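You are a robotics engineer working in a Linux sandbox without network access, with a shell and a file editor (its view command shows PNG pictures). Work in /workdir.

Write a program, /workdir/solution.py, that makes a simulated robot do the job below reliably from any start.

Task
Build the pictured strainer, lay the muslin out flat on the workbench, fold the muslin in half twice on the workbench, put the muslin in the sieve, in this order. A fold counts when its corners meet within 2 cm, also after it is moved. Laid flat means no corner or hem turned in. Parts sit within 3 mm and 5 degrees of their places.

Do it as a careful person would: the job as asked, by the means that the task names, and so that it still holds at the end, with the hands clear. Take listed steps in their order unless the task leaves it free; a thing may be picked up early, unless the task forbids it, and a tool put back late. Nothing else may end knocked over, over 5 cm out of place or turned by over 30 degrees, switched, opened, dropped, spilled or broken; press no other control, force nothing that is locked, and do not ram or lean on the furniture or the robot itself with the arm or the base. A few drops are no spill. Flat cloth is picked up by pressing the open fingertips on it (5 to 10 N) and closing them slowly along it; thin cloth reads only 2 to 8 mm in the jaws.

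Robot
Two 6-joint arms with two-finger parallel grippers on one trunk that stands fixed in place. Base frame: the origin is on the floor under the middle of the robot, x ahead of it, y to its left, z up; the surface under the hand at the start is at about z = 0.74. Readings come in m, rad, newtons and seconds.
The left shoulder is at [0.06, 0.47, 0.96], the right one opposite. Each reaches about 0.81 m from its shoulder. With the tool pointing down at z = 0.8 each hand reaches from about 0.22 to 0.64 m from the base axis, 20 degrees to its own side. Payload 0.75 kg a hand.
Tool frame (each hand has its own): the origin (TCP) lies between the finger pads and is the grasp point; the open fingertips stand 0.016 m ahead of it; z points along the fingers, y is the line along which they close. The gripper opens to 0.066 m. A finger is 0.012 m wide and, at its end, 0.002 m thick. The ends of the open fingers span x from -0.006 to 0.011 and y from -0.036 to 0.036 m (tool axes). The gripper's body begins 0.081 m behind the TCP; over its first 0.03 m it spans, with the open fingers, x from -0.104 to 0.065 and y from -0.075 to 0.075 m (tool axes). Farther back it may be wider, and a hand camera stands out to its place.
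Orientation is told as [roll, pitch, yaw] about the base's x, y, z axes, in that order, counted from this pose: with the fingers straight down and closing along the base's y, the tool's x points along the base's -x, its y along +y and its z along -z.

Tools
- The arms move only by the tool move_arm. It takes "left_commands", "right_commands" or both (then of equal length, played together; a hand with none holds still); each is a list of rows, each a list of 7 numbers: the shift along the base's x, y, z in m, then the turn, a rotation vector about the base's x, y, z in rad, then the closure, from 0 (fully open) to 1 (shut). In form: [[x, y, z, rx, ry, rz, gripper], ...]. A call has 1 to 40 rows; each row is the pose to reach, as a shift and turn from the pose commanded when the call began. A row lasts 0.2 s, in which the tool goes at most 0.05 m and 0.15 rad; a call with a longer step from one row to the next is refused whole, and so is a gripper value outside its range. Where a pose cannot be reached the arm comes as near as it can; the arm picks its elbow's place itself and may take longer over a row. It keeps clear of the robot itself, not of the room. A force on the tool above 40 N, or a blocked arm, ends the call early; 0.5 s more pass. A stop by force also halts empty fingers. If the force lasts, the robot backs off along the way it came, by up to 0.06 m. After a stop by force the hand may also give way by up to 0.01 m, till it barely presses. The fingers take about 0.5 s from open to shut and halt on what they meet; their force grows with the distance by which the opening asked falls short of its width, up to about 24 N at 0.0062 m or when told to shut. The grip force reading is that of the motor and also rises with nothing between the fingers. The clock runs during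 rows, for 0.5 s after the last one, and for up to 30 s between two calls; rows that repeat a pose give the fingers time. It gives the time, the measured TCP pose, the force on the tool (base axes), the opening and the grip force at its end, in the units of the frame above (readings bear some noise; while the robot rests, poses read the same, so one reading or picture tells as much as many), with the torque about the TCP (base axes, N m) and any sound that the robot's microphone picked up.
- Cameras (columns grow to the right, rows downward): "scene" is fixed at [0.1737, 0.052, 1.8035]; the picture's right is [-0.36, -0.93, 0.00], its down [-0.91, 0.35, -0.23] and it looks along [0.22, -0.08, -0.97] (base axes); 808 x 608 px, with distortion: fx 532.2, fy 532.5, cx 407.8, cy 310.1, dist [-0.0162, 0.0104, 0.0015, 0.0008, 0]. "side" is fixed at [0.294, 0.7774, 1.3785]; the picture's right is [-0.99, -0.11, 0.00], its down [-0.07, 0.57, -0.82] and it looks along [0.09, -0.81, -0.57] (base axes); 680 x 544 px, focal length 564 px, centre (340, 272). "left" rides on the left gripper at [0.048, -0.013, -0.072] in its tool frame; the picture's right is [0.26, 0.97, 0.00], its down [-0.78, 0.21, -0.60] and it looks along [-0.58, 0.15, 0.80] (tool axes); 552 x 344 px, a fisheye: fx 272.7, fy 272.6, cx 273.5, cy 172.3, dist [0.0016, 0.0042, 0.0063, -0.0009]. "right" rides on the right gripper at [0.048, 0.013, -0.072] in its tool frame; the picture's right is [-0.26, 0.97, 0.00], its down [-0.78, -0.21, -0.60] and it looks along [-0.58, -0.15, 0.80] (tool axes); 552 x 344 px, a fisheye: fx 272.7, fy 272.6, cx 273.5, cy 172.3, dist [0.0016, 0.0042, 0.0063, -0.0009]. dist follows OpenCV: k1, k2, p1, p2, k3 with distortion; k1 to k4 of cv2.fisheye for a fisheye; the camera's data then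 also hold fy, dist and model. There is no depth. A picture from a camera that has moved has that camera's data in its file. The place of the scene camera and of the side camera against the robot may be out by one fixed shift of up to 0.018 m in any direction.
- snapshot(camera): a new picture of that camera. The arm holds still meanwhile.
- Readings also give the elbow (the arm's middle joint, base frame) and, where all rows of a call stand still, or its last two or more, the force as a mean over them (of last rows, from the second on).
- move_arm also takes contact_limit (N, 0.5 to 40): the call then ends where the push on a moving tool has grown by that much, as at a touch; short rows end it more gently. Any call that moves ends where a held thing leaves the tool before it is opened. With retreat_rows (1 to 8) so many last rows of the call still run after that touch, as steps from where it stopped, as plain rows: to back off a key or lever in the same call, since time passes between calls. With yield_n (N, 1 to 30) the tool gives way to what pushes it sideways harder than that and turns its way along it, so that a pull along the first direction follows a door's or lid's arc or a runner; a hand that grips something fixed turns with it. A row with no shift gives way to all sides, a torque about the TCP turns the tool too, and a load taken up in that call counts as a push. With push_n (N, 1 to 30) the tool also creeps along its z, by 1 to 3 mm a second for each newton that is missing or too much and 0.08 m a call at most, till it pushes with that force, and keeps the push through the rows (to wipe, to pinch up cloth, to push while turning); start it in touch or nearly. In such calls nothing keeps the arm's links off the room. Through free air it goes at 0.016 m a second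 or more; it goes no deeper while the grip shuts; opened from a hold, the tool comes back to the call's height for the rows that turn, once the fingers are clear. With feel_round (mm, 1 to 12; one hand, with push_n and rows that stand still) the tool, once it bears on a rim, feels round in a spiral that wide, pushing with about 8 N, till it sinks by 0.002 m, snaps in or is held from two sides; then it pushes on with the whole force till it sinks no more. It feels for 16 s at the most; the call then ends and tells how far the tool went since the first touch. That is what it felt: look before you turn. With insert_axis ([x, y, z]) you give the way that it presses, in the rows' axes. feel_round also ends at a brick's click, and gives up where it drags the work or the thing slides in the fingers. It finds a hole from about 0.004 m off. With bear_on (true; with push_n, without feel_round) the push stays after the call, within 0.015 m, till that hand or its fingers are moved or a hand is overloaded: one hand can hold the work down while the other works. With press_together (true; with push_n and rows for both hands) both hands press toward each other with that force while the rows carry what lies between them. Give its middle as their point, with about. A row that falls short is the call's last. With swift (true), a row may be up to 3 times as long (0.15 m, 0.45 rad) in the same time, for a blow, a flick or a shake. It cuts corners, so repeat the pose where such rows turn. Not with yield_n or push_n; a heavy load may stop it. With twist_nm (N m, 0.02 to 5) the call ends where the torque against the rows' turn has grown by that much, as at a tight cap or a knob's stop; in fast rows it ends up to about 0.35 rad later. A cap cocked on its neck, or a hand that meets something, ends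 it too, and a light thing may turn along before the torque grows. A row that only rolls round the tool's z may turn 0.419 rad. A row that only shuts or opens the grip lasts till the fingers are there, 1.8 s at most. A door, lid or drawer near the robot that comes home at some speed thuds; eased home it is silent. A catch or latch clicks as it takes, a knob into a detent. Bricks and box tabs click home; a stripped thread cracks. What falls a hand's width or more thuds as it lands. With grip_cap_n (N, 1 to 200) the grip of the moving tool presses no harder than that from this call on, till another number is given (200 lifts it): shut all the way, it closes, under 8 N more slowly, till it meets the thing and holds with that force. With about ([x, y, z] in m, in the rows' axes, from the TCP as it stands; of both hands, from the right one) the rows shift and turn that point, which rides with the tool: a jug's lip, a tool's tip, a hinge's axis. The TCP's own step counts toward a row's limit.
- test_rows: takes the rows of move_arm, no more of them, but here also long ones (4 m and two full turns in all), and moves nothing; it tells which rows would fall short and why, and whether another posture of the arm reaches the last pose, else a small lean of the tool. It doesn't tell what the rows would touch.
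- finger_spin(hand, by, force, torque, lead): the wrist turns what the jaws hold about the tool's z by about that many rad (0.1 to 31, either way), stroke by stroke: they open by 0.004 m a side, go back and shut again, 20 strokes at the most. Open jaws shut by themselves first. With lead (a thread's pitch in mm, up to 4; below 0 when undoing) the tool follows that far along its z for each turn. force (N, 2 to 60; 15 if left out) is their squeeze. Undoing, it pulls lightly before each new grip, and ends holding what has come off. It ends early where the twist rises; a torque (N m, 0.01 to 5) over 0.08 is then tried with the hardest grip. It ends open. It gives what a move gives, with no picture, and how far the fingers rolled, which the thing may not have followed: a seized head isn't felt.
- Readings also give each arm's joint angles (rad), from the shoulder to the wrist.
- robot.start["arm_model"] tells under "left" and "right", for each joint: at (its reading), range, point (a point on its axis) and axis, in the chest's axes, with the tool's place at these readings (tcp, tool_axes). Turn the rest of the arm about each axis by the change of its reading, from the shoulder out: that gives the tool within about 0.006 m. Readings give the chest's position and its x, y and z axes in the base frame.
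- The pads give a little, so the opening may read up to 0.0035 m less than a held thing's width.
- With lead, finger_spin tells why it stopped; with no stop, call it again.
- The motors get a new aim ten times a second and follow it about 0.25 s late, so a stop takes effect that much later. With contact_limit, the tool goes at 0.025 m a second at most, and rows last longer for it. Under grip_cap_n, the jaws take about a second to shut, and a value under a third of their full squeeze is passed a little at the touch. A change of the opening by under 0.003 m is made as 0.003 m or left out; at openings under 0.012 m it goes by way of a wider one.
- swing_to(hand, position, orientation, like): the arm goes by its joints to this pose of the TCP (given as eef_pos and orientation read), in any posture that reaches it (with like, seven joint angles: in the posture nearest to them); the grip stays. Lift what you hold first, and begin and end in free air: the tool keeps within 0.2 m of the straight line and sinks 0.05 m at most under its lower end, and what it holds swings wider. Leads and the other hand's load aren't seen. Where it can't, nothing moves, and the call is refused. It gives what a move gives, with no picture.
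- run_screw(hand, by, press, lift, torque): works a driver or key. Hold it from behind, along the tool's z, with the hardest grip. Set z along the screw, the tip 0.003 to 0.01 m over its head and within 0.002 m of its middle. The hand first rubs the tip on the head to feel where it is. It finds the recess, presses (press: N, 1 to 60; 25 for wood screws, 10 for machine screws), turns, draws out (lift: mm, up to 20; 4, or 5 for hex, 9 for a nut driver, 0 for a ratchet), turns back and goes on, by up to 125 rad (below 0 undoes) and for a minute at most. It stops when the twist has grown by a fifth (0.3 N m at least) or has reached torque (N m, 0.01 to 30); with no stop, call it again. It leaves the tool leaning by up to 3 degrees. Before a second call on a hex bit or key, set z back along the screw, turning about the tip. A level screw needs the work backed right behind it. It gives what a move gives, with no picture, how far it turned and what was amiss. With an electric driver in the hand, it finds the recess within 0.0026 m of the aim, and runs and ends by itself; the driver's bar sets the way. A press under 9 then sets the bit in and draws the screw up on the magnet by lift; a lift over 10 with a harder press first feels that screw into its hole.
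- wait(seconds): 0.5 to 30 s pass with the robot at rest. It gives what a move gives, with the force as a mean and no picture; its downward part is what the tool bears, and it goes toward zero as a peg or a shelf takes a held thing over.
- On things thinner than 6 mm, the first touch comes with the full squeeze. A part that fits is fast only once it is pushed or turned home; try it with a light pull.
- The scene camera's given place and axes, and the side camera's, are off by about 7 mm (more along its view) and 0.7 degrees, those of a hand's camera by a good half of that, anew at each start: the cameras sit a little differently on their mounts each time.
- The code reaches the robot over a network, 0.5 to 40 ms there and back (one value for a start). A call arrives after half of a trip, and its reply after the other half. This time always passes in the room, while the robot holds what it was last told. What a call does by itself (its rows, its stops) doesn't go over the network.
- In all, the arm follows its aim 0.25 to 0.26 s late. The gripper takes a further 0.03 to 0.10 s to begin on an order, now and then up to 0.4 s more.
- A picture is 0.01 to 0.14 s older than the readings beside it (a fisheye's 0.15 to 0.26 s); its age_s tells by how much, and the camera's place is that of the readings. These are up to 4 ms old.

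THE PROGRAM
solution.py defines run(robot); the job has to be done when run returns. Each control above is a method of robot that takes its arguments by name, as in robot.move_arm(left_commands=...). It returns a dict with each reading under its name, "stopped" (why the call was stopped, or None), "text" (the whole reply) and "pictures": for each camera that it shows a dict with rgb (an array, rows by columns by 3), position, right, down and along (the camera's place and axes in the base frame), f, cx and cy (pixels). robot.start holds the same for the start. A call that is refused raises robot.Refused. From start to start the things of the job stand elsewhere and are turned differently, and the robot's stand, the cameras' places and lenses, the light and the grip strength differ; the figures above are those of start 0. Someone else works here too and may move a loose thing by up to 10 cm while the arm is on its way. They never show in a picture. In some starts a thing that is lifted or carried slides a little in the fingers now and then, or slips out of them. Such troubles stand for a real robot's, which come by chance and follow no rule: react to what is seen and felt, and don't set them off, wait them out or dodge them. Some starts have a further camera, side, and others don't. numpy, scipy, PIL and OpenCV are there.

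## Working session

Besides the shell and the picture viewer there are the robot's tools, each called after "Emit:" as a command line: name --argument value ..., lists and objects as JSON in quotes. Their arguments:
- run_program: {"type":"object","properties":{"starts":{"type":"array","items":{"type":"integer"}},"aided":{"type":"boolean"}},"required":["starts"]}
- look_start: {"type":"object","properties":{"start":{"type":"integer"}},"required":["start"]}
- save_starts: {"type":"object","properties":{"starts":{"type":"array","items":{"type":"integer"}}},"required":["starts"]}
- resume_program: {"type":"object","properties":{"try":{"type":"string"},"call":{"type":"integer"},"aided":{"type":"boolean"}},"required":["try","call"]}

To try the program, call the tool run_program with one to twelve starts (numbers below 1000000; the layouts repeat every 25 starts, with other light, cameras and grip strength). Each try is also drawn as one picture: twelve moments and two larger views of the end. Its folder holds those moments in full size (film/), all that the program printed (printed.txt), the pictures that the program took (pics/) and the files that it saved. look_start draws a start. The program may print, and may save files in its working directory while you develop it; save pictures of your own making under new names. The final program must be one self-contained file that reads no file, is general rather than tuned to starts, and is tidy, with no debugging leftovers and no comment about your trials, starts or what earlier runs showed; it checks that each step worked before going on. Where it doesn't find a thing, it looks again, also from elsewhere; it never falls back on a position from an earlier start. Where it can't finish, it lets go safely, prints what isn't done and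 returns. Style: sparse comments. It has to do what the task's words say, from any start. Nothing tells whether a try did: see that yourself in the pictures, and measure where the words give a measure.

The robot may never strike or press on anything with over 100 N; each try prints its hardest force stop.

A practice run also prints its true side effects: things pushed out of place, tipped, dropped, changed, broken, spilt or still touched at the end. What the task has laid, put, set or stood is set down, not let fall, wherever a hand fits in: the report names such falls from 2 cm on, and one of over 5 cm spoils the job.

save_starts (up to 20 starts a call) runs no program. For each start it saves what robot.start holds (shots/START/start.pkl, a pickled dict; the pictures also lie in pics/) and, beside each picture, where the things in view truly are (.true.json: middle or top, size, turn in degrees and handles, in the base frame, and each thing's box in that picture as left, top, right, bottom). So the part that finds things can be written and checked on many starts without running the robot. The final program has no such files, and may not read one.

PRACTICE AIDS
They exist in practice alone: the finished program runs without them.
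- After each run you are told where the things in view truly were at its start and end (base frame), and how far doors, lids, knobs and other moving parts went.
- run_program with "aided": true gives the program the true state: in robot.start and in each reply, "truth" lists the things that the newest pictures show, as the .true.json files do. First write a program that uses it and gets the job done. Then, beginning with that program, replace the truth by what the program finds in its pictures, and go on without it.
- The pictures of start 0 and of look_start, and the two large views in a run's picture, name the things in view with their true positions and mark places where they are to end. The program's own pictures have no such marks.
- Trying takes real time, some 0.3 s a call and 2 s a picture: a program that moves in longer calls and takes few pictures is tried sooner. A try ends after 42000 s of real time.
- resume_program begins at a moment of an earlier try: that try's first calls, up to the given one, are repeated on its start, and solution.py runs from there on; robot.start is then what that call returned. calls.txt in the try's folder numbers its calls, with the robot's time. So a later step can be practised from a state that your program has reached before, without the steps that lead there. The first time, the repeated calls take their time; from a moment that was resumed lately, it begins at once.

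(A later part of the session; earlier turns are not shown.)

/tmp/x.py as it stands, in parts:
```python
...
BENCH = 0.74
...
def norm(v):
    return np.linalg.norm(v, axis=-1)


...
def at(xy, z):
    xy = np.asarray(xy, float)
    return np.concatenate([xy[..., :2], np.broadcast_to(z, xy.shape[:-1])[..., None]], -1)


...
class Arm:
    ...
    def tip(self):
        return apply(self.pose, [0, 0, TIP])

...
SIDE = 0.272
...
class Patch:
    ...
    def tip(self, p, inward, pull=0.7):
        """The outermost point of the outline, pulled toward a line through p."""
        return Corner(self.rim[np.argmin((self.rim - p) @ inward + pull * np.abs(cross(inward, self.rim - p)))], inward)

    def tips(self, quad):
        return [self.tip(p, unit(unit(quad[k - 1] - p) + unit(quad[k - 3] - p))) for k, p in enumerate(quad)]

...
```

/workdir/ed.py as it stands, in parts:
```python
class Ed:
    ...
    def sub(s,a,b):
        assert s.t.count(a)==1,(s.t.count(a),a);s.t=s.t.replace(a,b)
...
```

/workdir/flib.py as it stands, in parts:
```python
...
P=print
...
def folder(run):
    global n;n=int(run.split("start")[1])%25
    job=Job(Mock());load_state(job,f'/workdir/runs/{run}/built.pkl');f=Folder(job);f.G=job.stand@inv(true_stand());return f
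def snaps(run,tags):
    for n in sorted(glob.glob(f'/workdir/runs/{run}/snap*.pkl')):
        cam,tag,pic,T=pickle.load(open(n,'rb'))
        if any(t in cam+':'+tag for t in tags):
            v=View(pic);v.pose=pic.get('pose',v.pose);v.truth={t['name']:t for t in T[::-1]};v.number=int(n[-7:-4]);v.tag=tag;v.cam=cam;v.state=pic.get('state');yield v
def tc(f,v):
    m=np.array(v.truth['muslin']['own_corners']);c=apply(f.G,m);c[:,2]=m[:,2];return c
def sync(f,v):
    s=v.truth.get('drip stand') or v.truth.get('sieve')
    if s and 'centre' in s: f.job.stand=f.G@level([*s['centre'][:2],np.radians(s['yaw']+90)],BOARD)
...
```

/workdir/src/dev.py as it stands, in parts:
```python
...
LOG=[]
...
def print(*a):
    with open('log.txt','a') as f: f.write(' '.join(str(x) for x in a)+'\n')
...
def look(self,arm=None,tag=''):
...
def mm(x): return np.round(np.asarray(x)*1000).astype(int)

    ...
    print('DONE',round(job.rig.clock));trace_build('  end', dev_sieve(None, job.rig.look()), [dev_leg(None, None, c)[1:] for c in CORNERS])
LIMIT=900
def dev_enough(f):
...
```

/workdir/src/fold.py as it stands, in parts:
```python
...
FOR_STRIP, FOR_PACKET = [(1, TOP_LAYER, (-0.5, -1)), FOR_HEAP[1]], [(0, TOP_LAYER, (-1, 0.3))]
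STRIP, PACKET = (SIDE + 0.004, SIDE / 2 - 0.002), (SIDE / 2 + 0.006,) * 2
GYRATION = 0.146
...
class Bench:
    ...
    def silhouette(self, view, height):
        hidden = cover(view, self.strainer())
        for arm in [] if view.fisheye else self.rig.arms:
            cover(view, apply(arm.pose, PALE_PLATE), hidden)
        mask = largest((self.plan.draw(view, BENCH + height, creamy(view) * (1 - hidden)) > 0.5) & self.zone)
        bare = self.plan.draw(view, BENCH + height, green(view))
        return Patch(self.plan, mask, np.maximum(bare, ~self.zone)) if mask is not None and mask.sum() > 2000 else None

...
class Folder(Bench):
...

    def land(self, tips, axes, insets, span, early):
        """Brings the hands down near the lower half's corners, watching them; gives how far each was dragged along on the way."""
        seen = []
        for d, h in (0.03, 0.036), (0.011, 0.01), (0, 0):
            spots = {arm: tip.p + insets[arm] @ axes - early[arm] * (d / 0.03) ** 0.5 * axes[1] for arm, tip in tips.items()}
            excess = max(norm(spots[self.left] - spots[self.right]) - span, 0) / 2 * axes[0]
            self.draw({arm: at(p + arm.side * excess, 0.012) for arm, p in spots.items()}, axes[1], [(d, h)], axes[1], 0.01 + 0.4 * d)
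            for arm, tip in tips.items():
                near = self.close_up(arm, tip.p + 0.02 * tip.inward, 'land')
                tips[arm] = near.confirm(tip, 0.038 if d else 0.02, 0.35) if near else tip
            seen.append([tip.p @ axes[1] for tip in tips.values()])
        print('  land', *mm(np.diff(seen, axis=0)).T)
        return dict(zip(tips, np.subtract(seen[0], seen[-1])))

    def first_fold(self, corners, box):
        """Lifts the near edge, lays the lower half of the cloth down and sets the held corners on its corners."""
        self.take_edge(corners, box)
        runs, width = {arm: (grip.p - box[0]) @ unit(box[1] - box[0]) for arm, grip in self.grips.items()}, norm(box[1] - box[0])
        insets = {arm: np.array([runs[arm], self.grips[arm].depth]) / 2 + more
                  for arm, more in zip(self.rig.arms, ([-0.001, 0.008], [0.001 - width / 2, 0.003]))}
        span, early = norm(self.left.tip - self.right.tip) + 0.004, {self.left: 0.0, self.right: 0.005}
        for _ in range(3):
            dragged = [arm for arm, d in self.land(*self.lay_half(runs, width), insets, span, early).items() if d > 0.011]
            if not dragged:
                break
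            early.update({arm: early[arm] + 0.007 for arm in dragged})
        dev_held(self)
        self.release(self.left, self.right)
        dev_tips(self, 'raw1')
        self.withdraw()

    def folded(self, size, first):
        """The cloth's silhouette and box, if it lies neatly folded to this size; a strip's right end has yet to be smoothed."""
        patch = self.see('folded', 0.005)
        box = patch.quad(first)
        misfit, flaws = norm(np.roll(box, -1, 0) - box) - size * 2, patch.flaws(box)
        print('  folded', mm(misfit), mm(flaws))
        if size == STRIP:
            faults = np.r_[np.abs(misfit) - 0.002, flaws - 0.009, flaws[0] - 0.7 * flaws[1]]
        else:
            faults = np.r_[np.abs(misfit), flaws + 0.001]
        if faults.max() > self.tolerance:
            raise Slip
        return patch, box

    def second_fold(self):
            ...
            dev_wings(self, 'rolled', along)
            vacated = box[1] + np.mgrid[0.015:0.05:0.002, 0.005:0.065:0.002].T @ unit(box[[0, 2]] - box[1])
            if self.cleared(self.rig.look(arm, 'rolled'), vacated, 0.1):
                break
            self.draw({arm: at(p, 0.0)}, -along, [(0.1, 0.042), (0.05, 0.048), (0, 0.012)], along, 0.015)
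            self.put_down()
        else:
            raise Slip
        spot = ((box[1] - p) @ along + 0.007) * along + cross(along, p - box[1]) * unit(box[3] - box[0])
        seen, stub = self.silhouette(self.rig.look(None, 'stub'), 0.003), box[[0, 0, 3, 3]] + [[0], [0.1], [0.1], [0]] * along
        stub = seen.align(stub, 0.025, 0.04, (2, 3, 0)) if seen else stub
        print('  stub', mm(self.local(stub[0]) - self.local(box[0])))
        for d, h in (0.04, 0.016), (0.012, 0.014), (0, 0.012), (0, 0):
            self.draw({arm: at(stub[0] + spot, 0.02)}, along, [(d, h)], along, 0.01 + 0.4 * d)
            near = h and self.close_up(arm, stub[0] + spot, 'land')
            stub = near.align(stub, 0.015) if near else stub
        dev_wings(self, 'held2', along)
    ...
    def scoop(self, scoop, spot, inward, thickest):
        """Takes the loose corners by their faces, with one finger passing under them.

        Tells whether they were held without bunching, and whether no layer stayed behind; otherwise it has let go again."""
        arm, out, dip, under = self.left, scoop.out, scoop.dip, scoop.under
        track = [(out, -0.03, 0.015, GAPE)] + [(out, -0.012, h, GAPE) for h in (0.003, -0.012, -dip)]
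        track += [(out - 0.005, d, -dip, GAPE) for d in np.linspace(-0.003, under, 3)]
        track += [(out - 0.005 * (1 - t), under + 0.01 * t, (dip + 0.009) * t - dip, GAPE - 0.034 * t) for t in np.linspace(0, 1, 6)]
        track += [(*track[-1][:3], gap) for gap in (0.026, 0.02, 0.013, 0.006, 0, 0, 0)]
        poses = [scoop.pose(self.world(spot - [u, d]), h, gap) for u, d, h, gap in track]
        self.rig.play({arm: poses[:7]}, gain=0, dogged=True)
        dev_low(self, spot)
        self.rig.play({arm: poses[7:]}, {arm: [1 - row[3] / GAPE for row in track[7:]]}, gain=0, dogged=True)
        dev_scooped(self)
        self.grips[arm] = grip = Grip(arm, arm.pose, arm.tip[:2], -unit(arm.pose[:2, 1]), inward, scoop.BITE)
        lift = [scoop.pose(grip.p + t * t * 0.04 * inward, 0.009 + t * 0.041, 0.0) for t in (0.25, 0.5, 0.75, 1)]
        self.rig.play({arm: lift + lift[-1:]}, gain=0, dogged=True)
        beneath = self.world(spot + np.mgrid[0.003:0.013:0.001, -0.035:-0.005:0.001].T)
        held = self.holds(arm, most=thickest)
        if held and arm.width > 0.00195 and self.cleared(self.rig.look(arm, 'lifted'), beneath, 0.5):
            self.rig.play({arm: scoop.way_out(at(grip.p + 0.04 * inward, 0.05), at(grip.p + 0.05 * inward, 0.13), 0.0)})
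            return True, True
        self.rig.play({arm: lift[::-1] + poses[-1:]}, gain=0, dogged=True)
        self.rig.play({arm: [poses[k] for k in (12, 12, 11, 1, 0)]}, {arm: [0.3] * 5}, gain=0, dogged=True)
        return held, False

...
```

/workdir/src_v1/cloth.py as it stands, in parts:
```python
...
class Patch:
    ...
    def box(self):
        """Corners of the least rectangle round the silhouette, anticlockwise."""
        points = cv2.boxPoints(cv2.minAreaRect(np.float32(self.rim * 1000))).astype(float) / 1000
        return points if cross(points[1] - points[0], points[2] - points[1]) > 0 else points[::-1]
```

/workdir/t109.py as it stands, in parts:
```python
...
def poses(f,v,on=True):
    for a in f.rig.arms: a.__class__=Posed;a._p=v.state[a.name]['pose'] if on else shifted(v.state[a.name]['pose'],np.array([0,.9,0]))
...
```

```bash
cd /workdir && cat > e3.py <<'EOF'
from ed import *
with Ed('fold.py') as e:
    e.sub("    def land(self, tips, axes, insets, span, early):",'''    def slack(self, tip, spot, axes):
        """How far short of its spot the left hand is to stop, judged by the fold's place; cloth gathered at the pinch spreads out later."""
        patch = self.silhouette(self.rig.look(None, 'slack'), 0.005)
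        along, away = axes @ ((patch.rim[patch.free] if patch else tip[None]) - tip).T
        fold = away[(np.abs(along - 0.055) < 0.04) & (away > 0.09)]
        to_go = (self.left.tip - at(spot, BENCH + 0.012)) @ at(axes[1], -0.6)
        print('  slack', len(fold), mm(np.median(fold)) if len(fold) else 0, mm([(self.left.tip[:2] - spot) @ axes[1], self.left.tip[2] - BENCH]), '#', len(LOG))
        return np.clip(0.9 * (SIDE / 2 - 0.007 + to_go / 2 - np.median(fold)), -0.002, 0.014) if len(fold) > 20 else 0.004

    def land(self, tips, axes, insets, span, early):''')
    e.sub("            excess = max(norm(spots","""            if not d:
                spots[self.left] += self.slack(tips[self.left].p, spots[self.left], axes) * axes[1]
            excess = max(norm(spots""")
    e.sub("{self.left: 0.0, self.right: 0.005}","dict.fromkeys(self.rig.arms, 0.005)")
    e.sub("[0.001 - width / 2, 0.003]","[0.001 - width / 2, 0.001]")
    e.sub("spot = ((box[1] - p) @ along + 0.007)","spot = ((box[1] - p) @ along + 0.0045)")
    e.sub("STRIP, PACKET = (SIDE + 0.004, SIDE / 2 - 0.002), (SIDE / 2 + 0.006,) * 2","STRIP, PACKET = np.array([SIDE + 0.004, SIDE / 2 + 0.001, SIDE + 0.007, SIDE / 2 - 0.001]), SIDE / 2 + np.array([0.008, 0.008, 0.006, 0.007])")
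    e.sub("- size * 2, patch","- size, patch")
    e.sub("if size == STRIP:","if size is STRIP:")
    e.sub("arm.width > 0.00195 and","arm.width > 0.003 - 0.1 * self.tolerance and")
EOF
python3 e3.py; sed -i "s/^LIMIT=900/LIMIT=1400/" src/dev.py; sed -n '/^def at/,/^$/p' src/base.py; ./mk.sh src/dev.py src/main.py && python3 smoke.py 083_start127 2>&1 | tail -3 | cut -c1-200; python3 strip.py /tmp/x.py
cat > t121.py <<'EOF'
from t109 import *
for d in sorted(glob.glob('runs/085_start*'))[1:]:
    r=d[5:];f=folder(r)
    for v in snaps(r,['scene:raw1']):
        sync(f,v);poses(f,v);c=tc(f,v);two=c[np.argsort(-c[:,1])[:2]];b=two[np.argmin(two[:,2]),:2];f.rig.look=lambda *a:v
        P(r[9:],end='');f.slack(b,b+.02*f.ahead,np.array([-f.leftward,f.ahead]))
EOF
python3 t121.py | cut -c1-20 | xargs
```

```text
def at(xy, z):
    xy = np.asarray(xy, float)
    return np.concatenate([xy[..., :2], np.broadcast_to(z, xy.shape[:-1])[..., None]], -1)

  SLIP folded state spread pinch stretch hang state iron slide slide state pinch half half slack land held RAW1 folded pinch raised raised rolled left stub held2 RAW2 slide slide COMB shade shade WIPE
  SLIP pick_up fetch fetch fetch fetch state spread pinch state iron slide slide state pinch half half slack land held RAW1 folded 
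  SLIP folded fetch fetch fetch fetch state spread pinch stretch hang state iron slide slide state pinch half half slack land held RAW1 folded pinch raised raised rolled left stub held2 RAW2 slide sli
lines 2560 unused []
undefined []
long 0
180 slack 81 138 [- 182 slack 81 126 [- 182 slack 81 97 [-2 183 slack 80 129 [- 185 slack 91 124 [ 185 slack 87 118 [- 186 slack 81 125 [- 186 slack 81 123 [- 186 slack 81 130 [- 186 slack 81 113 [- 187 slack 81 119 [- 189 slack 81 118 [- 192 slack 80 121 [- 192 slack 81 118 [- 193 slack 79 130 [- 193 slack 80 102 [- 193 slack 80 96 [-2 195 slack 80 124 [- 198 slack 81 122 [-
```

```bash
cd /workdir
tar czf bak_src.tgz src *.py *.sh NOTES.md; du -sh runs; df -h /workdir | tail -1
```

```text
17G	runs
/dev/vda        252G   19G   64G  23% /
```

Emit:
run_program --starts '[175,176,178,179,181,184,188,190,191,194,197,199]' --aided true

```text
start 175: the program ran to its end; ended at 640 s after 481 calls; force stops 0; side effects: none; picture: runs/086_start175/film.png
truly, at the start (base frame, m): bamboo leg middle [0.314, 0.178, 0.81], turned 91.0 degrees; bamboo leg middle [0.315, 0.118, 0.81], turned 91.0 degrees; bamboo leg middle [0.317, 0.058, 0.81], turned 91.0 degrees; bamboo leg middle [0.318, -0.002, 0.81], turned 91.0 degrees; sieve middle [0.529, 0.282, 0.772], turned -100.0 degrees; muslin middle [0.435, -0.242, 0.758], its own corners [[0.53, -0.269, 0.742], [0.497, -0.192, 0.741], [0.368, -0.155, 0.742], [0.414, -0.341, 0.741]], 26% lying open; workbench top [0.593, -0.23, 0.74], turned 91.0 degrees; sieve top [0.529, 0.282, 0.772], turned 80.0 degrees; parts board middle [0.44, 0.151, 0.75], turned -89.0 degrees; drip stand middle [0.478, 0.032, 0.771], turned -89.0 degrees
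truly, at the end (base frame, m): bamboo leg middle [0.431, 0.174, 0.816], turned 98.0 degrees; bamboo leg middle [0.439, -0.002, 0.816], turned 79.0 degrees; bamboo leg middle [0.615, 0.006, 0.816], turned 70.0 degrees; sieve middle [0.523, 0.09, 0.883], turned -87.0 degrees; muslin middle [0.527, 0.093, 0.886], its own corners [[0.445, 0.133, 0.891], [0.448, 0.128, 0.884], [0.447, 0.134, 0.885], [0.448, 0.135, 0.89]], 26% lying open; workbench top [0.593, -0.23, 0.74], turned 91.0 degrees; sieve top [0.523, 0.09, 0.883], turned 93.0 degrees; basket middle [0.384, -0.605, 0.765], turned -89.0 degrees; parts board middle [0.44, 0.151, 0.75], turned -89.0 degrees; steel platter middle [0.559, -0.601, 0.752], turned -89.0 degrees; drip stand middle [0.523, 0.09, 0.771], turned -87.0 degrees; small balance middle [0.501, -0.817, 0.772], turned -89.0 degrees; yellow key middle [0.425, -0.869, 0.773], slid to -0.0 (shut 0.0, open 0.002)
truly, parts that move: yellow key slides from 0 (shut) to 2 (open) mm: -0 at the start, -0 to -0 on the way, -0 at the end

start 176: the program ran to its end; ended at 721 s after 527 calls; force stops 0; side effects: none; picture: runs/086_start176/film.png
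truly, at the start (base frame, m): bamboo leg middle [0.395, 0.148, 0.81], turned 85.0 degrees; bamboo leg middle [0.391, 0.088, 0.81], turned 85.0 degrees; bamboo leg middle [0.386, 0.028, 0.81], turned 85.0 degrees; bamboo leg middle [0.381, -0.032, 0.81], turned 85.0 degrees; sieve middle [0.58, 0.251, 0.772], turned -92.0 degrees; muslin middle [0.426, -0.311, 0.761], its own corners [[0.517, -0.313, 0.748], [0.454, -0.26, 0.741], [0.347, -0.268, 0.742], [0.426, -0.421, 0.747]], 22% lying open; workbench top [0.63, -0.288, 0.74], turned 85.0 degrees; sieve top [0.58, 0.251, 0.772], turned 88.0 degrees; parts board middle [0.518, 0.108, 0.75], turned -95.0 degrees; drip stand middle [0.543, -0.015, 0.771], turned -95.0 degrees; basket middle [0.382, -0.639, 0.765], turned -95.0 degrees
truly, at the end (base frame, m): bamboo leg middle [0.687, 0.12, 0.816], turned 139.0 degrees; bamboo leg middle [0.511, 0.127, 0.816], turned 95.0 degrees; bamboo leg middle [0.503, -0.049, 0.816], turned 67.0 degrees; sieve middle [0.595, 0.035, 0.883], turned -92.0 degrees; muslin middle [0.593, 0.04, 0.886], its own corners [[0.525, 0.095, 0.892], [0.537, 0.089, 0.884], [0.525, 0.104, 0.888], [0.526, 0.103, 0.889]], 27% lying open; workbench top [0.63, -0.288, 0.74], turned 85.0 degrees; sieve top [0.595, 0.035, 0.883], turned 88.0 degrees; basket middle [0.382, -0.639, 0.765], turned -95.0 degrees; parts board middle [0.518, 0.107, 0.75], turned -95.0 degrees; steel platter middle [0.556, -0.653, 0.752], turned -95.0 degrees; drip stand middle [0.595, 0.035, 0.771], turned -92.0 degrees; small balance middle [0.476, -0.862, 0.772], turned -95.0 degrees; yellow key middle [0.395, -0.906, 0.773], slid to -0.0 (shut 0.0, open 0.002)
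truly, parts that move: yellow key slides from 0 (shut) to 2 (open) mm: -0 at the start, -0 to -0 on the way, -0 at the end

start 178: the program ran to its end; ended at 1639 s after 1048 calls; force stops 0; side effects: none; picture: runs/086_start178/film.png
truly, at the start (base frame, m): bamboo leg middle [0.389, 0.159, 0.81], turned 90.0 degrees; bamboo leg middle [0.389, 0.099, 0.81], turned 90.0 degrees; bamboo leg middle [0.39, 0.039, 0.81], turned 90.0 degrees; bamboo leg middle [0.39, -0.021, 0.81], turned 90.0 degrees; sieve middle [0.617, 0.281, 0.772], turned -86.0 degrees; muslin middle [0.439, -0.291, 0.76], its own corners [[0.523, -0.286, 0.746], [0.464, -0.236, 0.741], [0.362, -0.235, 0.741], [0.435, -0.39, 0.741]], 22% lying open; workbench top [0.66, -0.255, 0.74], turned 90.0 degrees; sieve top [0.617, 0.281, 0.772], turned 94.0 degrees; parts board middle [0.514, 0.13, 0.75], turned -90.0 degrees; drip stand middle [0.55, 0.01, 0.771], turned -90.0 degrees; basket middle [0.442, -0.626, 0.765], turned -90.0 degrees
truly, at the end (base frame, m): bamboo leg middle [0.503, 0.15, 0.816], turned 97.0 degrees; bamboo leg middle [0.513, -0.026, 0.816], turned 80.0 degrees; bamboo leg middle [0.689, -0.016, 0.816], turned 102.0 degrees; sieve middle [0.596, 0.067, 0.883], turned -87.0 degrees; muslin middle [0.46, -0.269, 0.743], its own corners [[0.582, -0.409, 0.741], [0.583, -0.144, 0.755], [0.336, -0.128, 0.749], [0.334, -0.389, 0.743]], 93% lying open; workbench top [0.66, -0.255, 0.74], turned 90.0 degrees; sieve top [0.596, 0.067, 0.883], turned 93.0 degrees; basket middle [0.442, -0.626, 0.765], turned -90.0 degrees; folded yellow t-shirt middle [0.521, 0.581, 0.769], turned -89.0 degrees
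truly, parts that move: yellow key slides from 0 (shut) to 2 (open) mm: -0 at the start, -0 to -0 on the way, -0 at the end

start 179: the program ran to its end; ended at 1030 s after 708 calls; force stops 2, the hardest at 44 N; side effects: none; picture: runs/086_start179/film.png
truly, at the start (base frame, m): bamboo leg middle [0.324, 0.265, 0.81], turned 93.0 degrees; bamboo leg middle [0.327, 0.205, 0.81], turned 93.0 degrees; bamboo leg middle [0.33, 0.145, 0.81], turned 93.0 degrees; bamboo leg middle [0.333, 0.086, 0.81], turned 93.0 degrees; sieve middle [0.48, 0.363, 0.772], turned -87.0 degrees; muslin middle [0.525, -0.177, 0.761], its own corners [[0.617, -0.199, 0.753], [0.577, -0.119, 0.74], [0.462, -0.1, 0.741], [0.528, -0.247, 0.741]], 23% lying open; workbench top [0.613, -0.136, 0.74], turned 93.0 degrees; sieve top [0.48, 0.363, 0.772], turned 93.0 degrees; drip stand middle [0.491, 0.123, 0.771], turned -87.0 degrees; parts board middle [0.451, 0.241, 0.75], turned -87.0 degrees
truly, at the end (base frame, m): bamboo leg middle [0.579, 0.04, 0.816], turned 148.0 degrees; bamboo leg middle [0.397, 0.209, 0.816], turned 101.0 degrees; bamboo leg middle [0.404, 0.033, 0.816], turned 84.0 degrees; sieve middle [0.488, 0.124, 0.883], turned -88.0 degrees; muslin middle [0.475, 0.132, 0.886], its own corners [[0.403, 0.19, 0.889], [0.42, 0.178, 0.888], [0.41, 0.185, 0.898], [0.425, 0.179, 0.884]], 26% lying open; workbench top [0.613, -0.136, 0.74], turned 93.0 degrees; sieve top [0.488, 0.124, 0.883], turned 92.0 degrees; basket middle [0.412, -0.516, 0.765], turned -87.0 degrees; parts board middle [0.451, 0.241, 0.75], turned -87.0 degrees; steel platter middle [0.587, -0.508, 0.752], turned -87.0 degrees; drip stand middle [0.488, 0.124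, 0.771], turned -88.0 degrees; small balance middle [0.534, -0.726, 0.772], turned -87.0 degrees; yellow key middle [0.459, -0.779, 0.773], slid to -0.0 (shut 0.0, open 0.002)
truly, parts that move: yellow key slides from 0 (shut) to 2 (open) mm: -0 at the start, -0 to -0 on the way, -0 at the end

start 181: the program ran to its end; ended at 662 s after 454 calls; force stops 0; side effects: none; picture: runs/086_start181/film.png
truly, at the start (base frame, m): bamboo leg middle [0.317, 0.139, 0.81], turned 94.0 degrees; bamboo leg middle [0.321, 0.079, 0.81], turned 94.0 degrees; bamboo leg middle [0.325, 0.02, 0.81], turned 94.0 degrees; bamboo leg middle [0.328, -0.04, 0.81], turned 94.0 degrees; sieve middle [0.471, 0.239, 0.772], turned -86.0 degrees; muslin middle [0.464, -0.278, 0.761], its own corners [[0.551, -0.231, 0.747], [0.47, -0.208, 0.741], [0.379, -0.236, 0.746], [0.506, -0.35, 0.741]], 20% lying open; workbench top [0.612, -0.258, 0.74], turned 94.0 degrees; sieve top [0.471, 0.239, 0.772], turned 94.0 degrees; parts board middle [0.444, 0.117, 0.75], turned -86.0 degrees; drip stand middle [0.486, 0.0, 0.771], turned -86.0 degrees; basket middle [0.417, -0.641, 0.765], turned -86.0 degrees; steel platter middle [0.591, -0.63, 0.752], turned -86.0 degrees
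truly, at the end (base frame, m): bamboo leg middle [0.611, 0.154, 0.816], turned 156.0 degrees; bamboo leg middle [0.435, 0.138, 0.816], turned 101.0 degrees; bamboo leg middle [0.452, -0.038, 0.816], turned 81.0 degrees; sieve middle [0.532, 0.058, 0.883], turned -84.0 degrees; muslin middle [0.529, 0.061, 0.886], its own corners [[0.456, 0.111, 0.896], [0.461, 0.119, 0.885], [0.458, 0.12, 0.891], [0.459, 0.116, 0.897]], 26% lying open; workbench top [0.612, -0.258, 0.74], turned 94.0 degrees; sieve top [0.532, 0.058, 0.883], turned 96.0 degrees; basket middle [0.417, -0.641, 0.765], turned -86.0 degrees; parts board middle [0.444, 0.118, 0.75], turned -86.0 degrees; steel platter middle [0.591, -0.63, 0.752], turned -86.0 degrees; drip stand middle [0.531, 0.058, 0.771], turned -85.0 degrees; small balance middle [0.542, -0.848, 0.772], turned -86.0 degrees; yellow key middle [0.467, -0.903, 0.773], slid to -0.0 (shut 0.0, open 0.002)
truly, parts that move: yellow key slides from 0 (shut) to 2 (open) mm: -0 at the start, -0 to -0 on the way, -0 at the end

start 184: the program ran to its end; ended at 1623 s after 1130 calls; force stops 3, the hardest at 55 N; side effects: none; picture: runs/086_start184/film.png
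truly, at the start (base frame, m): bamboo leg middle [0.329, 0.134, 0.81], turned 85.0 degrees; bamboo leg middle [0.324, 0.074, 0.81], turned 85.0 degrees; bamboo leg middle [0.318, 0.014, 0.81], turned 85.0 degrees; bamboo leg middle [0.313, -0.046, 0.81], turned 85.0 degrees; sieve middle [0.579, 0.204, 0.772], turned -97.0 degrees; muslin middle [0.324, -0.352, 0.758], its own corners [[0.412, -0.332, 0.745], [0.351, -0.282, 0.741], [0.24, -0.344, 0.743], [0.33, -0.441, 0.74]], 21% lying open; workbench top [0.559, -0.304, 0.74], turned 85.0 degrees; sieve top [0.579, 0.204, 0.772], turned 83.0 degrees; parts board middle [0.451, 0.092, 0.75], turned -95.0 degrees; drip stand middle [0.475, -0.031, 0.771], turned -95.0 degrees; basket middle [0.306, -0.653, 0.765], turned -95.0 degrees; steel platter middle [0.481, -0.669, 0.752], turned -95.0 degrees
truly, at the end (base frame, m): bamboo leg middle [0.444, 0.112, 0.816], turned 91.0 degrees; bamboo leg middle [0.432, -0.063, 0.816], turned 70.0 degrees; bamboo leg middle [0.607, -0.076, 0.816], turned 64.0 degrees; sieve middle [0.526, 0.017, 0.883], turned -94.0 degrees; muslin middle [0.331, -0.282, 0.744], its own corners [[0.264, -0.214, 0.741], [0.459, -0.179, 0.742], [0.438, -0.421, 0.741], [0.214, -0.375, 0.741]], 75% lying open; workbench top [0.559, -0.304, 0.74], turned 85.0 degrees; sieve top [0.526, 0.017, 0.883], turned 86.0 degrees; basket middle [0.306, -0.653, 0.765], turned -95.0 degrees; folded yellow t-shirt middle [0.501, 0.54, 0.769], turned -94.0 degrees; folded yellow t-shirt middle [0.519, 0.544, 0.749], turned -97.0 degrees; steel platter middle [0.481, -0.669, 0.752], turned -95.0 degrees
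truly, parts that move: yellow key slides from 0 (shut) to 2 (open) mm: -0 at the start, -0 to -0 on the way, -0 at the end

start 188: the program ran to its end; ended at 509 s after 407 calls; force stops 0; side effects: none; picture: runs/086_start188/film.png
truly, at the start (base frame, m): bamboo leg middle [0.296, 0.266, 0.81], turned 97.0 degrees; bamboo leg middle [0.303, 0.206, 0.81], turned 97.0 degrees; bamboo leg middle [0.31, 0.147, 0.81], turned 97.0 degrees; bamboo leg middle [0.317, 0.087, 0.81], turned 97.0 degrees; sieve middle [0.535, 0.38, 0.772], turned 8.0 degrees; muslin middle [0.517, -0.193, 0.76], its own corners [[0.613, -0.18, 0.748], [0.549, -0.131, 0.741], [0.449, -0.156, 0.741], [0.525, -0.291, 0.741]], 21% lying open; workbench top [0.611, -0.116, 0.74], turned 97.0 degrees; sieve top [0.535, 0.38, 0.772], turned -172.0 degrees; drip stand middle [0.472, 0.135, 0.771], turned -83.0 degrees; parts board middle [0.424, 0.25, 0.75], turned -83.0 degrees
truly, at the end (base frame, m): bamboo leg middle [0.569, 0.061, 0.816], turned 158.0 degrees; bamboo leg middle [0.543, 0.235, 0.816], turned 96.0 degrees; bamboo leg middle [0.369, 0.209, 0.816], turned 106.0 degrees; bamboo leg middle [0.395, 0.034, 0.816], turned 89.0 degrees; sieve middle [0.469, 0.135, 0.883], turned 9.0 degrees; muslin middle [0.481, 0.128, 0.886], its own corners [[0.402, 0.169, 0.893], [0.401, 0.169, 0.884], [0.403, 0.173, 0.888], [0.402, 0.177, 0.889]], 26% lying open; workbench top [0.611, -0.116, 0.74], turned 97.0 degrees; sieve top [0.469, 0.135, 0.883], turned 99.0 degrees; basket middle [0.435, -0.508, 0.765], turned -83.0 degrees; parts board middle [0.424, 0.25, 0.75], turned -83.0 degrees; steel platter middle [0.609, -0.488, 0.752], turned -83.0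 degrees; drip stand middle [0.469, 0.135, 0.771], turned -81.0 degrees; small balance middle [0.571, -0.709, 0.772], turned -83.0 degrees; yellow key middle [0.499, -0.768, 0.773], slid to -0.0 (shut 0.0, open 0.002)
truly, parts that move: yellow key slides from 0 (shut) to 2 (open) mm: -0 at the start, -0 to -0 on the way, -0 at the end

start 190: the program ran to its end; ended at 645 s after 474 calls; force stops 0; side effects: none; picture: runs/086_start190/film.png
truly, at the start (base frame, m): bamboo leg middle [0.337, 0.137, 0.81], turned 93.0 degrees; bamboo leg middle [0.34, 0.077, 0.81], turned 93.0 degrees; bamboo leg middle [0.343, 0.018, 0.81], turned 93.0 degrees; bamboo leg middle [0.345, -0.042, 0.81], turned 93.0 degrees; sieve middle [0.522, 0.253, 0.772], turned 98.0 degrees; muslin middle [0.522, -0.311, 0.764], its own corners [[0.613, -0.333, 0.741], [0.562, -0.274, 0.741], [0.469, -0.23, 0.785], [0.526, -0.384, 0.741]], 23% lying open; workbench top [0.624, -0.265, 0.74], turned 93.0 degrees; sieve top [0.522, 0.253, 0.772], turned -82.0 degrees; parts board middle [0.463, 0.113, 0.75], turned -87.0 degrees; drip stand middle [0.504, -0.005, 0.771], turned -87.0 degrees; basket middle [0.422, -0.645, 0.765], turned -87.0 degrees; steel platter middle [0.597, -0.637, 0.752], turned -87.0 degrees; leaflet middle [0.766, 0.065, 0.873], turned -88.0 degrees
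truly, at the end (base frame, m): bamboo leg middle [0.457, 0.125, 0.816], turned 98.0 degrees; bamboo leg middle [0.465, -0.051, 0.816], turned 79.0 degrees; bamboo leg middle [0.642, -0.042, 0.816], turned 68.0 degrees; sieve middle [0.549, 0.041, 0.883], turned 93.0 degrees; muslin middle [0.555, 0.032, 0.886], its own corners [[0.501, 0.097, 0.896], [0.495, 0.1, 0.885], [0.494, 0.102, 0.891], [0.507, 0.096, 0.887]], 26% lying open; workbench top [0.624, -0.265, 0.74], turned 93.0 degrees; sieve top [0.549, 0.041, 0.883], turned 93.0 degrees; basket middle [0.422, -0.645, 0.765], turned -87.0 degrees; parts board middle [0.464, 0.113, 0.75], turned -87.0 degrees; steel platter middle [0.597, -0.637, 0.752], turned -87.0 degrees; small balance middle [0.543, -0.854, 0.772], turned -87.0 degrees; drip stand middle [0.549, 0.041, 0.771], turned -87.0 degrees; yellow key middle [0.468, -0.908, 0.773], slid to -0.0 (shut 0.0, open 0.002)
truly, parts that move: yellow key slides from 0 (shut) to 2 (open) mm: -0 at the start, -0 to -0 on the way, -0 at the end

start 191: the program ran to its end; ended at 636 s after 441 calls; force stops 1, the hardest at 49 N; side effects: none; picture: runs/086_start191/film.png
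truly, at the start (base frame, m): bamboo leg middle [0.328, 0.351, 0.81], turned 92.0 degrees; bamboo leg middle [0.33, 0.291, 0.81], turned 92.0 degrees; bamboo leg middle [0.333, 0.231, 0.81], turned 92.0 degrees; bamboo leg middle [0.336, 0.171, 0.81], turned 92.0 degrees; sieve middle [0.512, 0.465, 0.772], turned -10.0 degrees; muslin middle [0.499, -0.123, 0.759], its own corners [[0.584, -0.093, 0.748], [0.516, -0.046, 0.741], [0.424, -0.097, 0.773], [0.525, -0.211, 0.74]], 21% lying open; workbench top [0.615, -0.052, 0.74], turned 92.0 degrees; sieve top [0.512, 0.465, 0.772], turned 170.0 degrees; drip stand middle [0.494, 0.208, 0.771], turned -88.0 degrees; parts board middle [0.454, 0.326, 0.75], turned -88.0 degrees; leaflet middle [0.778, 0.183, 0.873], turned -90.0 degrees
truly, at the end (base frame, m): bamboo leg middle [0.581, 0.128, 0.816], turned 141.0 degrees; bamboo leg middle [0.397, 0.296, 0.816], turned 99.0 degrees; bamboo leg middle [0.405, 0.121, 0.816], turned 86.0 degrees; bamboo leg middle [0.573, 0.304, 0.816], turned 119.0 degrees; sieve middle [0.489, 0.213, 0.883], turned 3.0 degrees; muslin middle [0.486, 0.217, 0.886], its own corners [[0.416, 0.279, 0.884], [0.426, 0.274, 0.885], [0.425, 0.28, 0.898], [0.423, 0.276, 0.898]], 26% lying open; workbench top [0.615, -0.052, 0.74], turned 92.0 degrees; sieve top [0.489, 0.213, 0.883], turned 93.0 degrees; basket middle [0.412, -0.432, 0.765], turned -88.0 degrees; parts board middle [0.454, 0.326, 0.75], turned -88.0 degrees; steel platter middle [0.587, -0.424, 0.752], turned -88.0 degrees; drip stand middle [0.489, 0.212, 0.771], turned -88.0 degrees; small balance middle [0.533, -0.641, 0.772], turned -88.0 degrees; yellow key middle [0.457, -0.695, 0.773], slid to -0.0 (shut 0.0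, open 0.002)
truly, parts that move: yellow key slides from 0 (shut) to 2 (open) mm: -0 at the start, -0 to -0 on the way, -0 at the end

start 194: the program ran to its end; ended at 1430 s after 922 calls; force stops 1, the hardest at 50 N; side effects: none; picture: runs/086_start194/film.png
truly, at the start (base frame, m): bamboo leg middle [0.32, 0.198, 0.81], turned 91.0 degrees; bamboo leg middle [0.322, 0.138, 0.81], turned 91.0 degrees; bamboo leg middle [0.323, 0.078, 0.81], turned 91.0 degrees; bamboo leg middle [0.325, 0.018, 0.81], turned 91.0 degrees; sieve middle [0.454, 0.321, 0.772], turned 2.0 degrees; muslin middle [0.422, -0.214, 0.755], its own corners [[0.539, -0.203, 0.743], [0.473, -0.141, 0.741], [0.364, -0.128, 0.744], [0.36, -0.345, 0.742]], 37% lying open; workbench top [0.6, -0.21, 0.74], turned 91.0 degrees; sieve top [0.454, 0.321, 0.772], turned -178.0 degrees; parts board middle [0.446, 0.171, 0.75], turned -89.0 degrees; drip stand middle [0.484, 0.052, 0.771], turned -89.0 degrees
truly, at the end (base frame, m): bamboo leg middle [0.446, 0.197, 0.816], turned 96.0 degrees; bamboo leg middle [0.443, 0.021, 0.816], turned 78.0 degrees; bamboo leg middle [0.619, 0.018, 0.816], turned 67.0 degrees; sieve middle [0.533, 0.108, 0.883], turned -1.0 degrees; muslin middle [0.523, 0.117, 0.887], its own corners [[0.457, 0.177, 0.89], [0.458, 0.177, 0.889], [0.455, 0.173, 0.896], [0.472, 0.166, 0.894]], 26% lying open; workbench top [0.6, -0.21, 0.74], turned 91.0 degrees; sieve top [0.533, 0.108, 0.883], turned 89.0 degrees; basket middle [0.39, -0.586, 0.765], turned -89.0 degrees; parts board middle [0.454, 0.18, 0.75], turned -88.0 degrees; steel platter middle [0.565, -0.581, 0.752], turned -89.0 degrees; drip stand middle [0.532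, 0.107, 0.771], turned -91.0 degrees; small balance middle [0.507, -0.798, 0.772], turned -89.0 degrees; yellow key middle [0.431, -0.85, 0.773], slid to -0.0 (shut 0.0, open 0.002)
truly, parts that move: yellow key slides from 0 (shut) to 2 (open) mm: -0 at the start, -0 to -0 on the way, -0 at the end

start 197: the program ran to its end; ended at 616 s after 461 calls; force stops 0; side effects: none; picture: runs/086_start197/film.png
truly, at the start (base frame, m): bamboo leg middle [0.358, 0.191, 0.81], turned 84.0 degrees; bamboo leg middle [0.352, 0.132, 0.81], turned 84.0 degrees; bamboo leg middle [0.346, 0.072, 0.81], turned 84.0 degrees; bamboo leg middle [0.341, 0.012, 0.81], turned 84.0 degrees; sieve middle [0.584, 0.283, 0.772], turned 8.0 degrees; muslin middle [0.471, -0.278, 0.754], its own corners [[0.581, -0.273, 0.742], [0.529, -0.184, 0.741], [0.399, -0.197, 0.742], [0.409, -0.406, 0.741]], 36% lying open; workbench top [0.585, -0.248, 0.74], turned 84.0 degrees; sieve top [0.584, 0.283, 0.772], turned -172.0 degrees; parts board middle [0.48, 0.149, 0.75], turned -96.0 degrees; drip stand middle [0.503, 0.027, 0.771], turned -96.0 degrees; basket middle [0.331, -0.595, 0.765], turned -96.0 degrees
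truly, at the end (base frame, m): bamboo leg middle [0.489, 0.171, 0.816], turned 84.0 degrees; bamboo leg middle [0.459, -0.003, 0.816], turned 70.0 degrees; bamboo leg middle [0.632, -0.032, 0.816], turned 57.0 degrees; sieve middle [0.561, 0.07, 0.883], turned -10.0 degrees; muslin middle [0.565, 0.062, 0.887], its own corners [[0.497, 0.119, 0.898], [0.499, 0.119, 0.884], [0.503, 0.127, 0.892], [0.499, 0.122, 0.891]], 26% lying open; workbench top [0.585, -0.248, 0.74], turned 84.0 degrees; sieve top [0.561, 0.07, 0.883], turned 80.0 degrees; basket middle [0.331, -0.595, 0.765], turned -96.0 degrees; parts board middle [0.48, 0.149, 0.75], turned -96.0 degrees; steel platter middle [0.505, -0.612, 0.752], turned -96.0 degrees; drip stand middle [0.561, 0.069, 0.771], turned -100.0 degrees; small balance middle [0.422, -0.82, 0.772], turned -96.0 degrees; yellow key middle [0.339, -0.862, 0.773], slid to -0.0 (shut 0.0, open 0.002)
truly, parts that move: yellow key slides from 0 (shut) to 2 (open) mm: -0 at the start, -0 to -0 on the way, -0 at the end

start 199: the program ran to its end; ended at 858 s after 613 calls; force stops 1, the hardest at 47 N; side effects: none; picture: runs/086_start199/film.png
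truly, at the start (base frame, m): bamboo leg middle [0.334, 0.231, 0.81], turned 89.0 degrees; bamboo leg middle [0.333, 0.171, 0.81], turned 89.0 degrees; bamboo leg middle [0.332, 0.112, 0.81], turned 89.0 degrees; bamboo leg middle [0.331, 0.052, 0.81], turned 89.0 degrees; sieve middle [0.534, 0.339, 0.772], turned 12.0 degrees; muslin middle [0.368, -0.229, 0.759], its own corners [[0.454, -0.236, 0.759], [0.407, -0.161, 0.741], [0.295, -0.185, 0.742], [0.386, -0.335, 0.741]], 23% lying open; workbench top [0.596, -0.188, 0.74], turned 89.0 degrees; sieve top [0.534, 0.339, 0.772], turned -168.0 degrees; parts board middle [0.458, 0.199, 0.75], turned -91.0 degrees; drip stand middle [0.491, 0.079, 0.771], turned -91.0 degrees
truly, at the end (base frame, m): bamboo leg middle [0.631, 0.215, 0.816], turned 98.0 degrees; bamboo leg middle [0.45, 0.044, 0.816], turned 69.0 degrees; bamboo leg middle [0.455, 0.221, 0.816], turned 96.0 degrees; bamboo leg middle [0.626, 0.039, 0.816], turned 34.0 degrees; sieve middle [0.541, 0.129, 0.883], turned -2.0 degrees; muslin middle [0.544, 0.124, 0.887], its own corners [[0.487, 0.195, 0.886], [0.487, 0.192, 0.896], [0.481, 0.184, 0.902], [0.483, 0.192, 0.888]], 26% lying open; workbench top [0.596, -0.188, 0.74], turned 89.0 degrees; sieve top [0.541, 0.129, 0.883], turned 88.0 degrees; basket middle [0.37, -0.554, 0.765], turned -91.0 degrees; parts board middle [0.458, 0.2, 0.75], turned -91.0 degrees; steel platter middle [0.545, -0.557, 0.752], turned -91.0 degrees; drip stand middle [0.541, 0.13, 0.771], turned -92.0 degrees; small balance middle [0.478, -0.771, 0.772], turned -91.0 degrees; yellow key middle [0.399, -0.82, 0.773], slid to -0.0 (shut 0.0, open 0.002)
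truly, parts that move: yellow key slides from 0 (shut) to 2 (open) mm: -0 at the start, -0 to -0 on the way, -0 at the end
```

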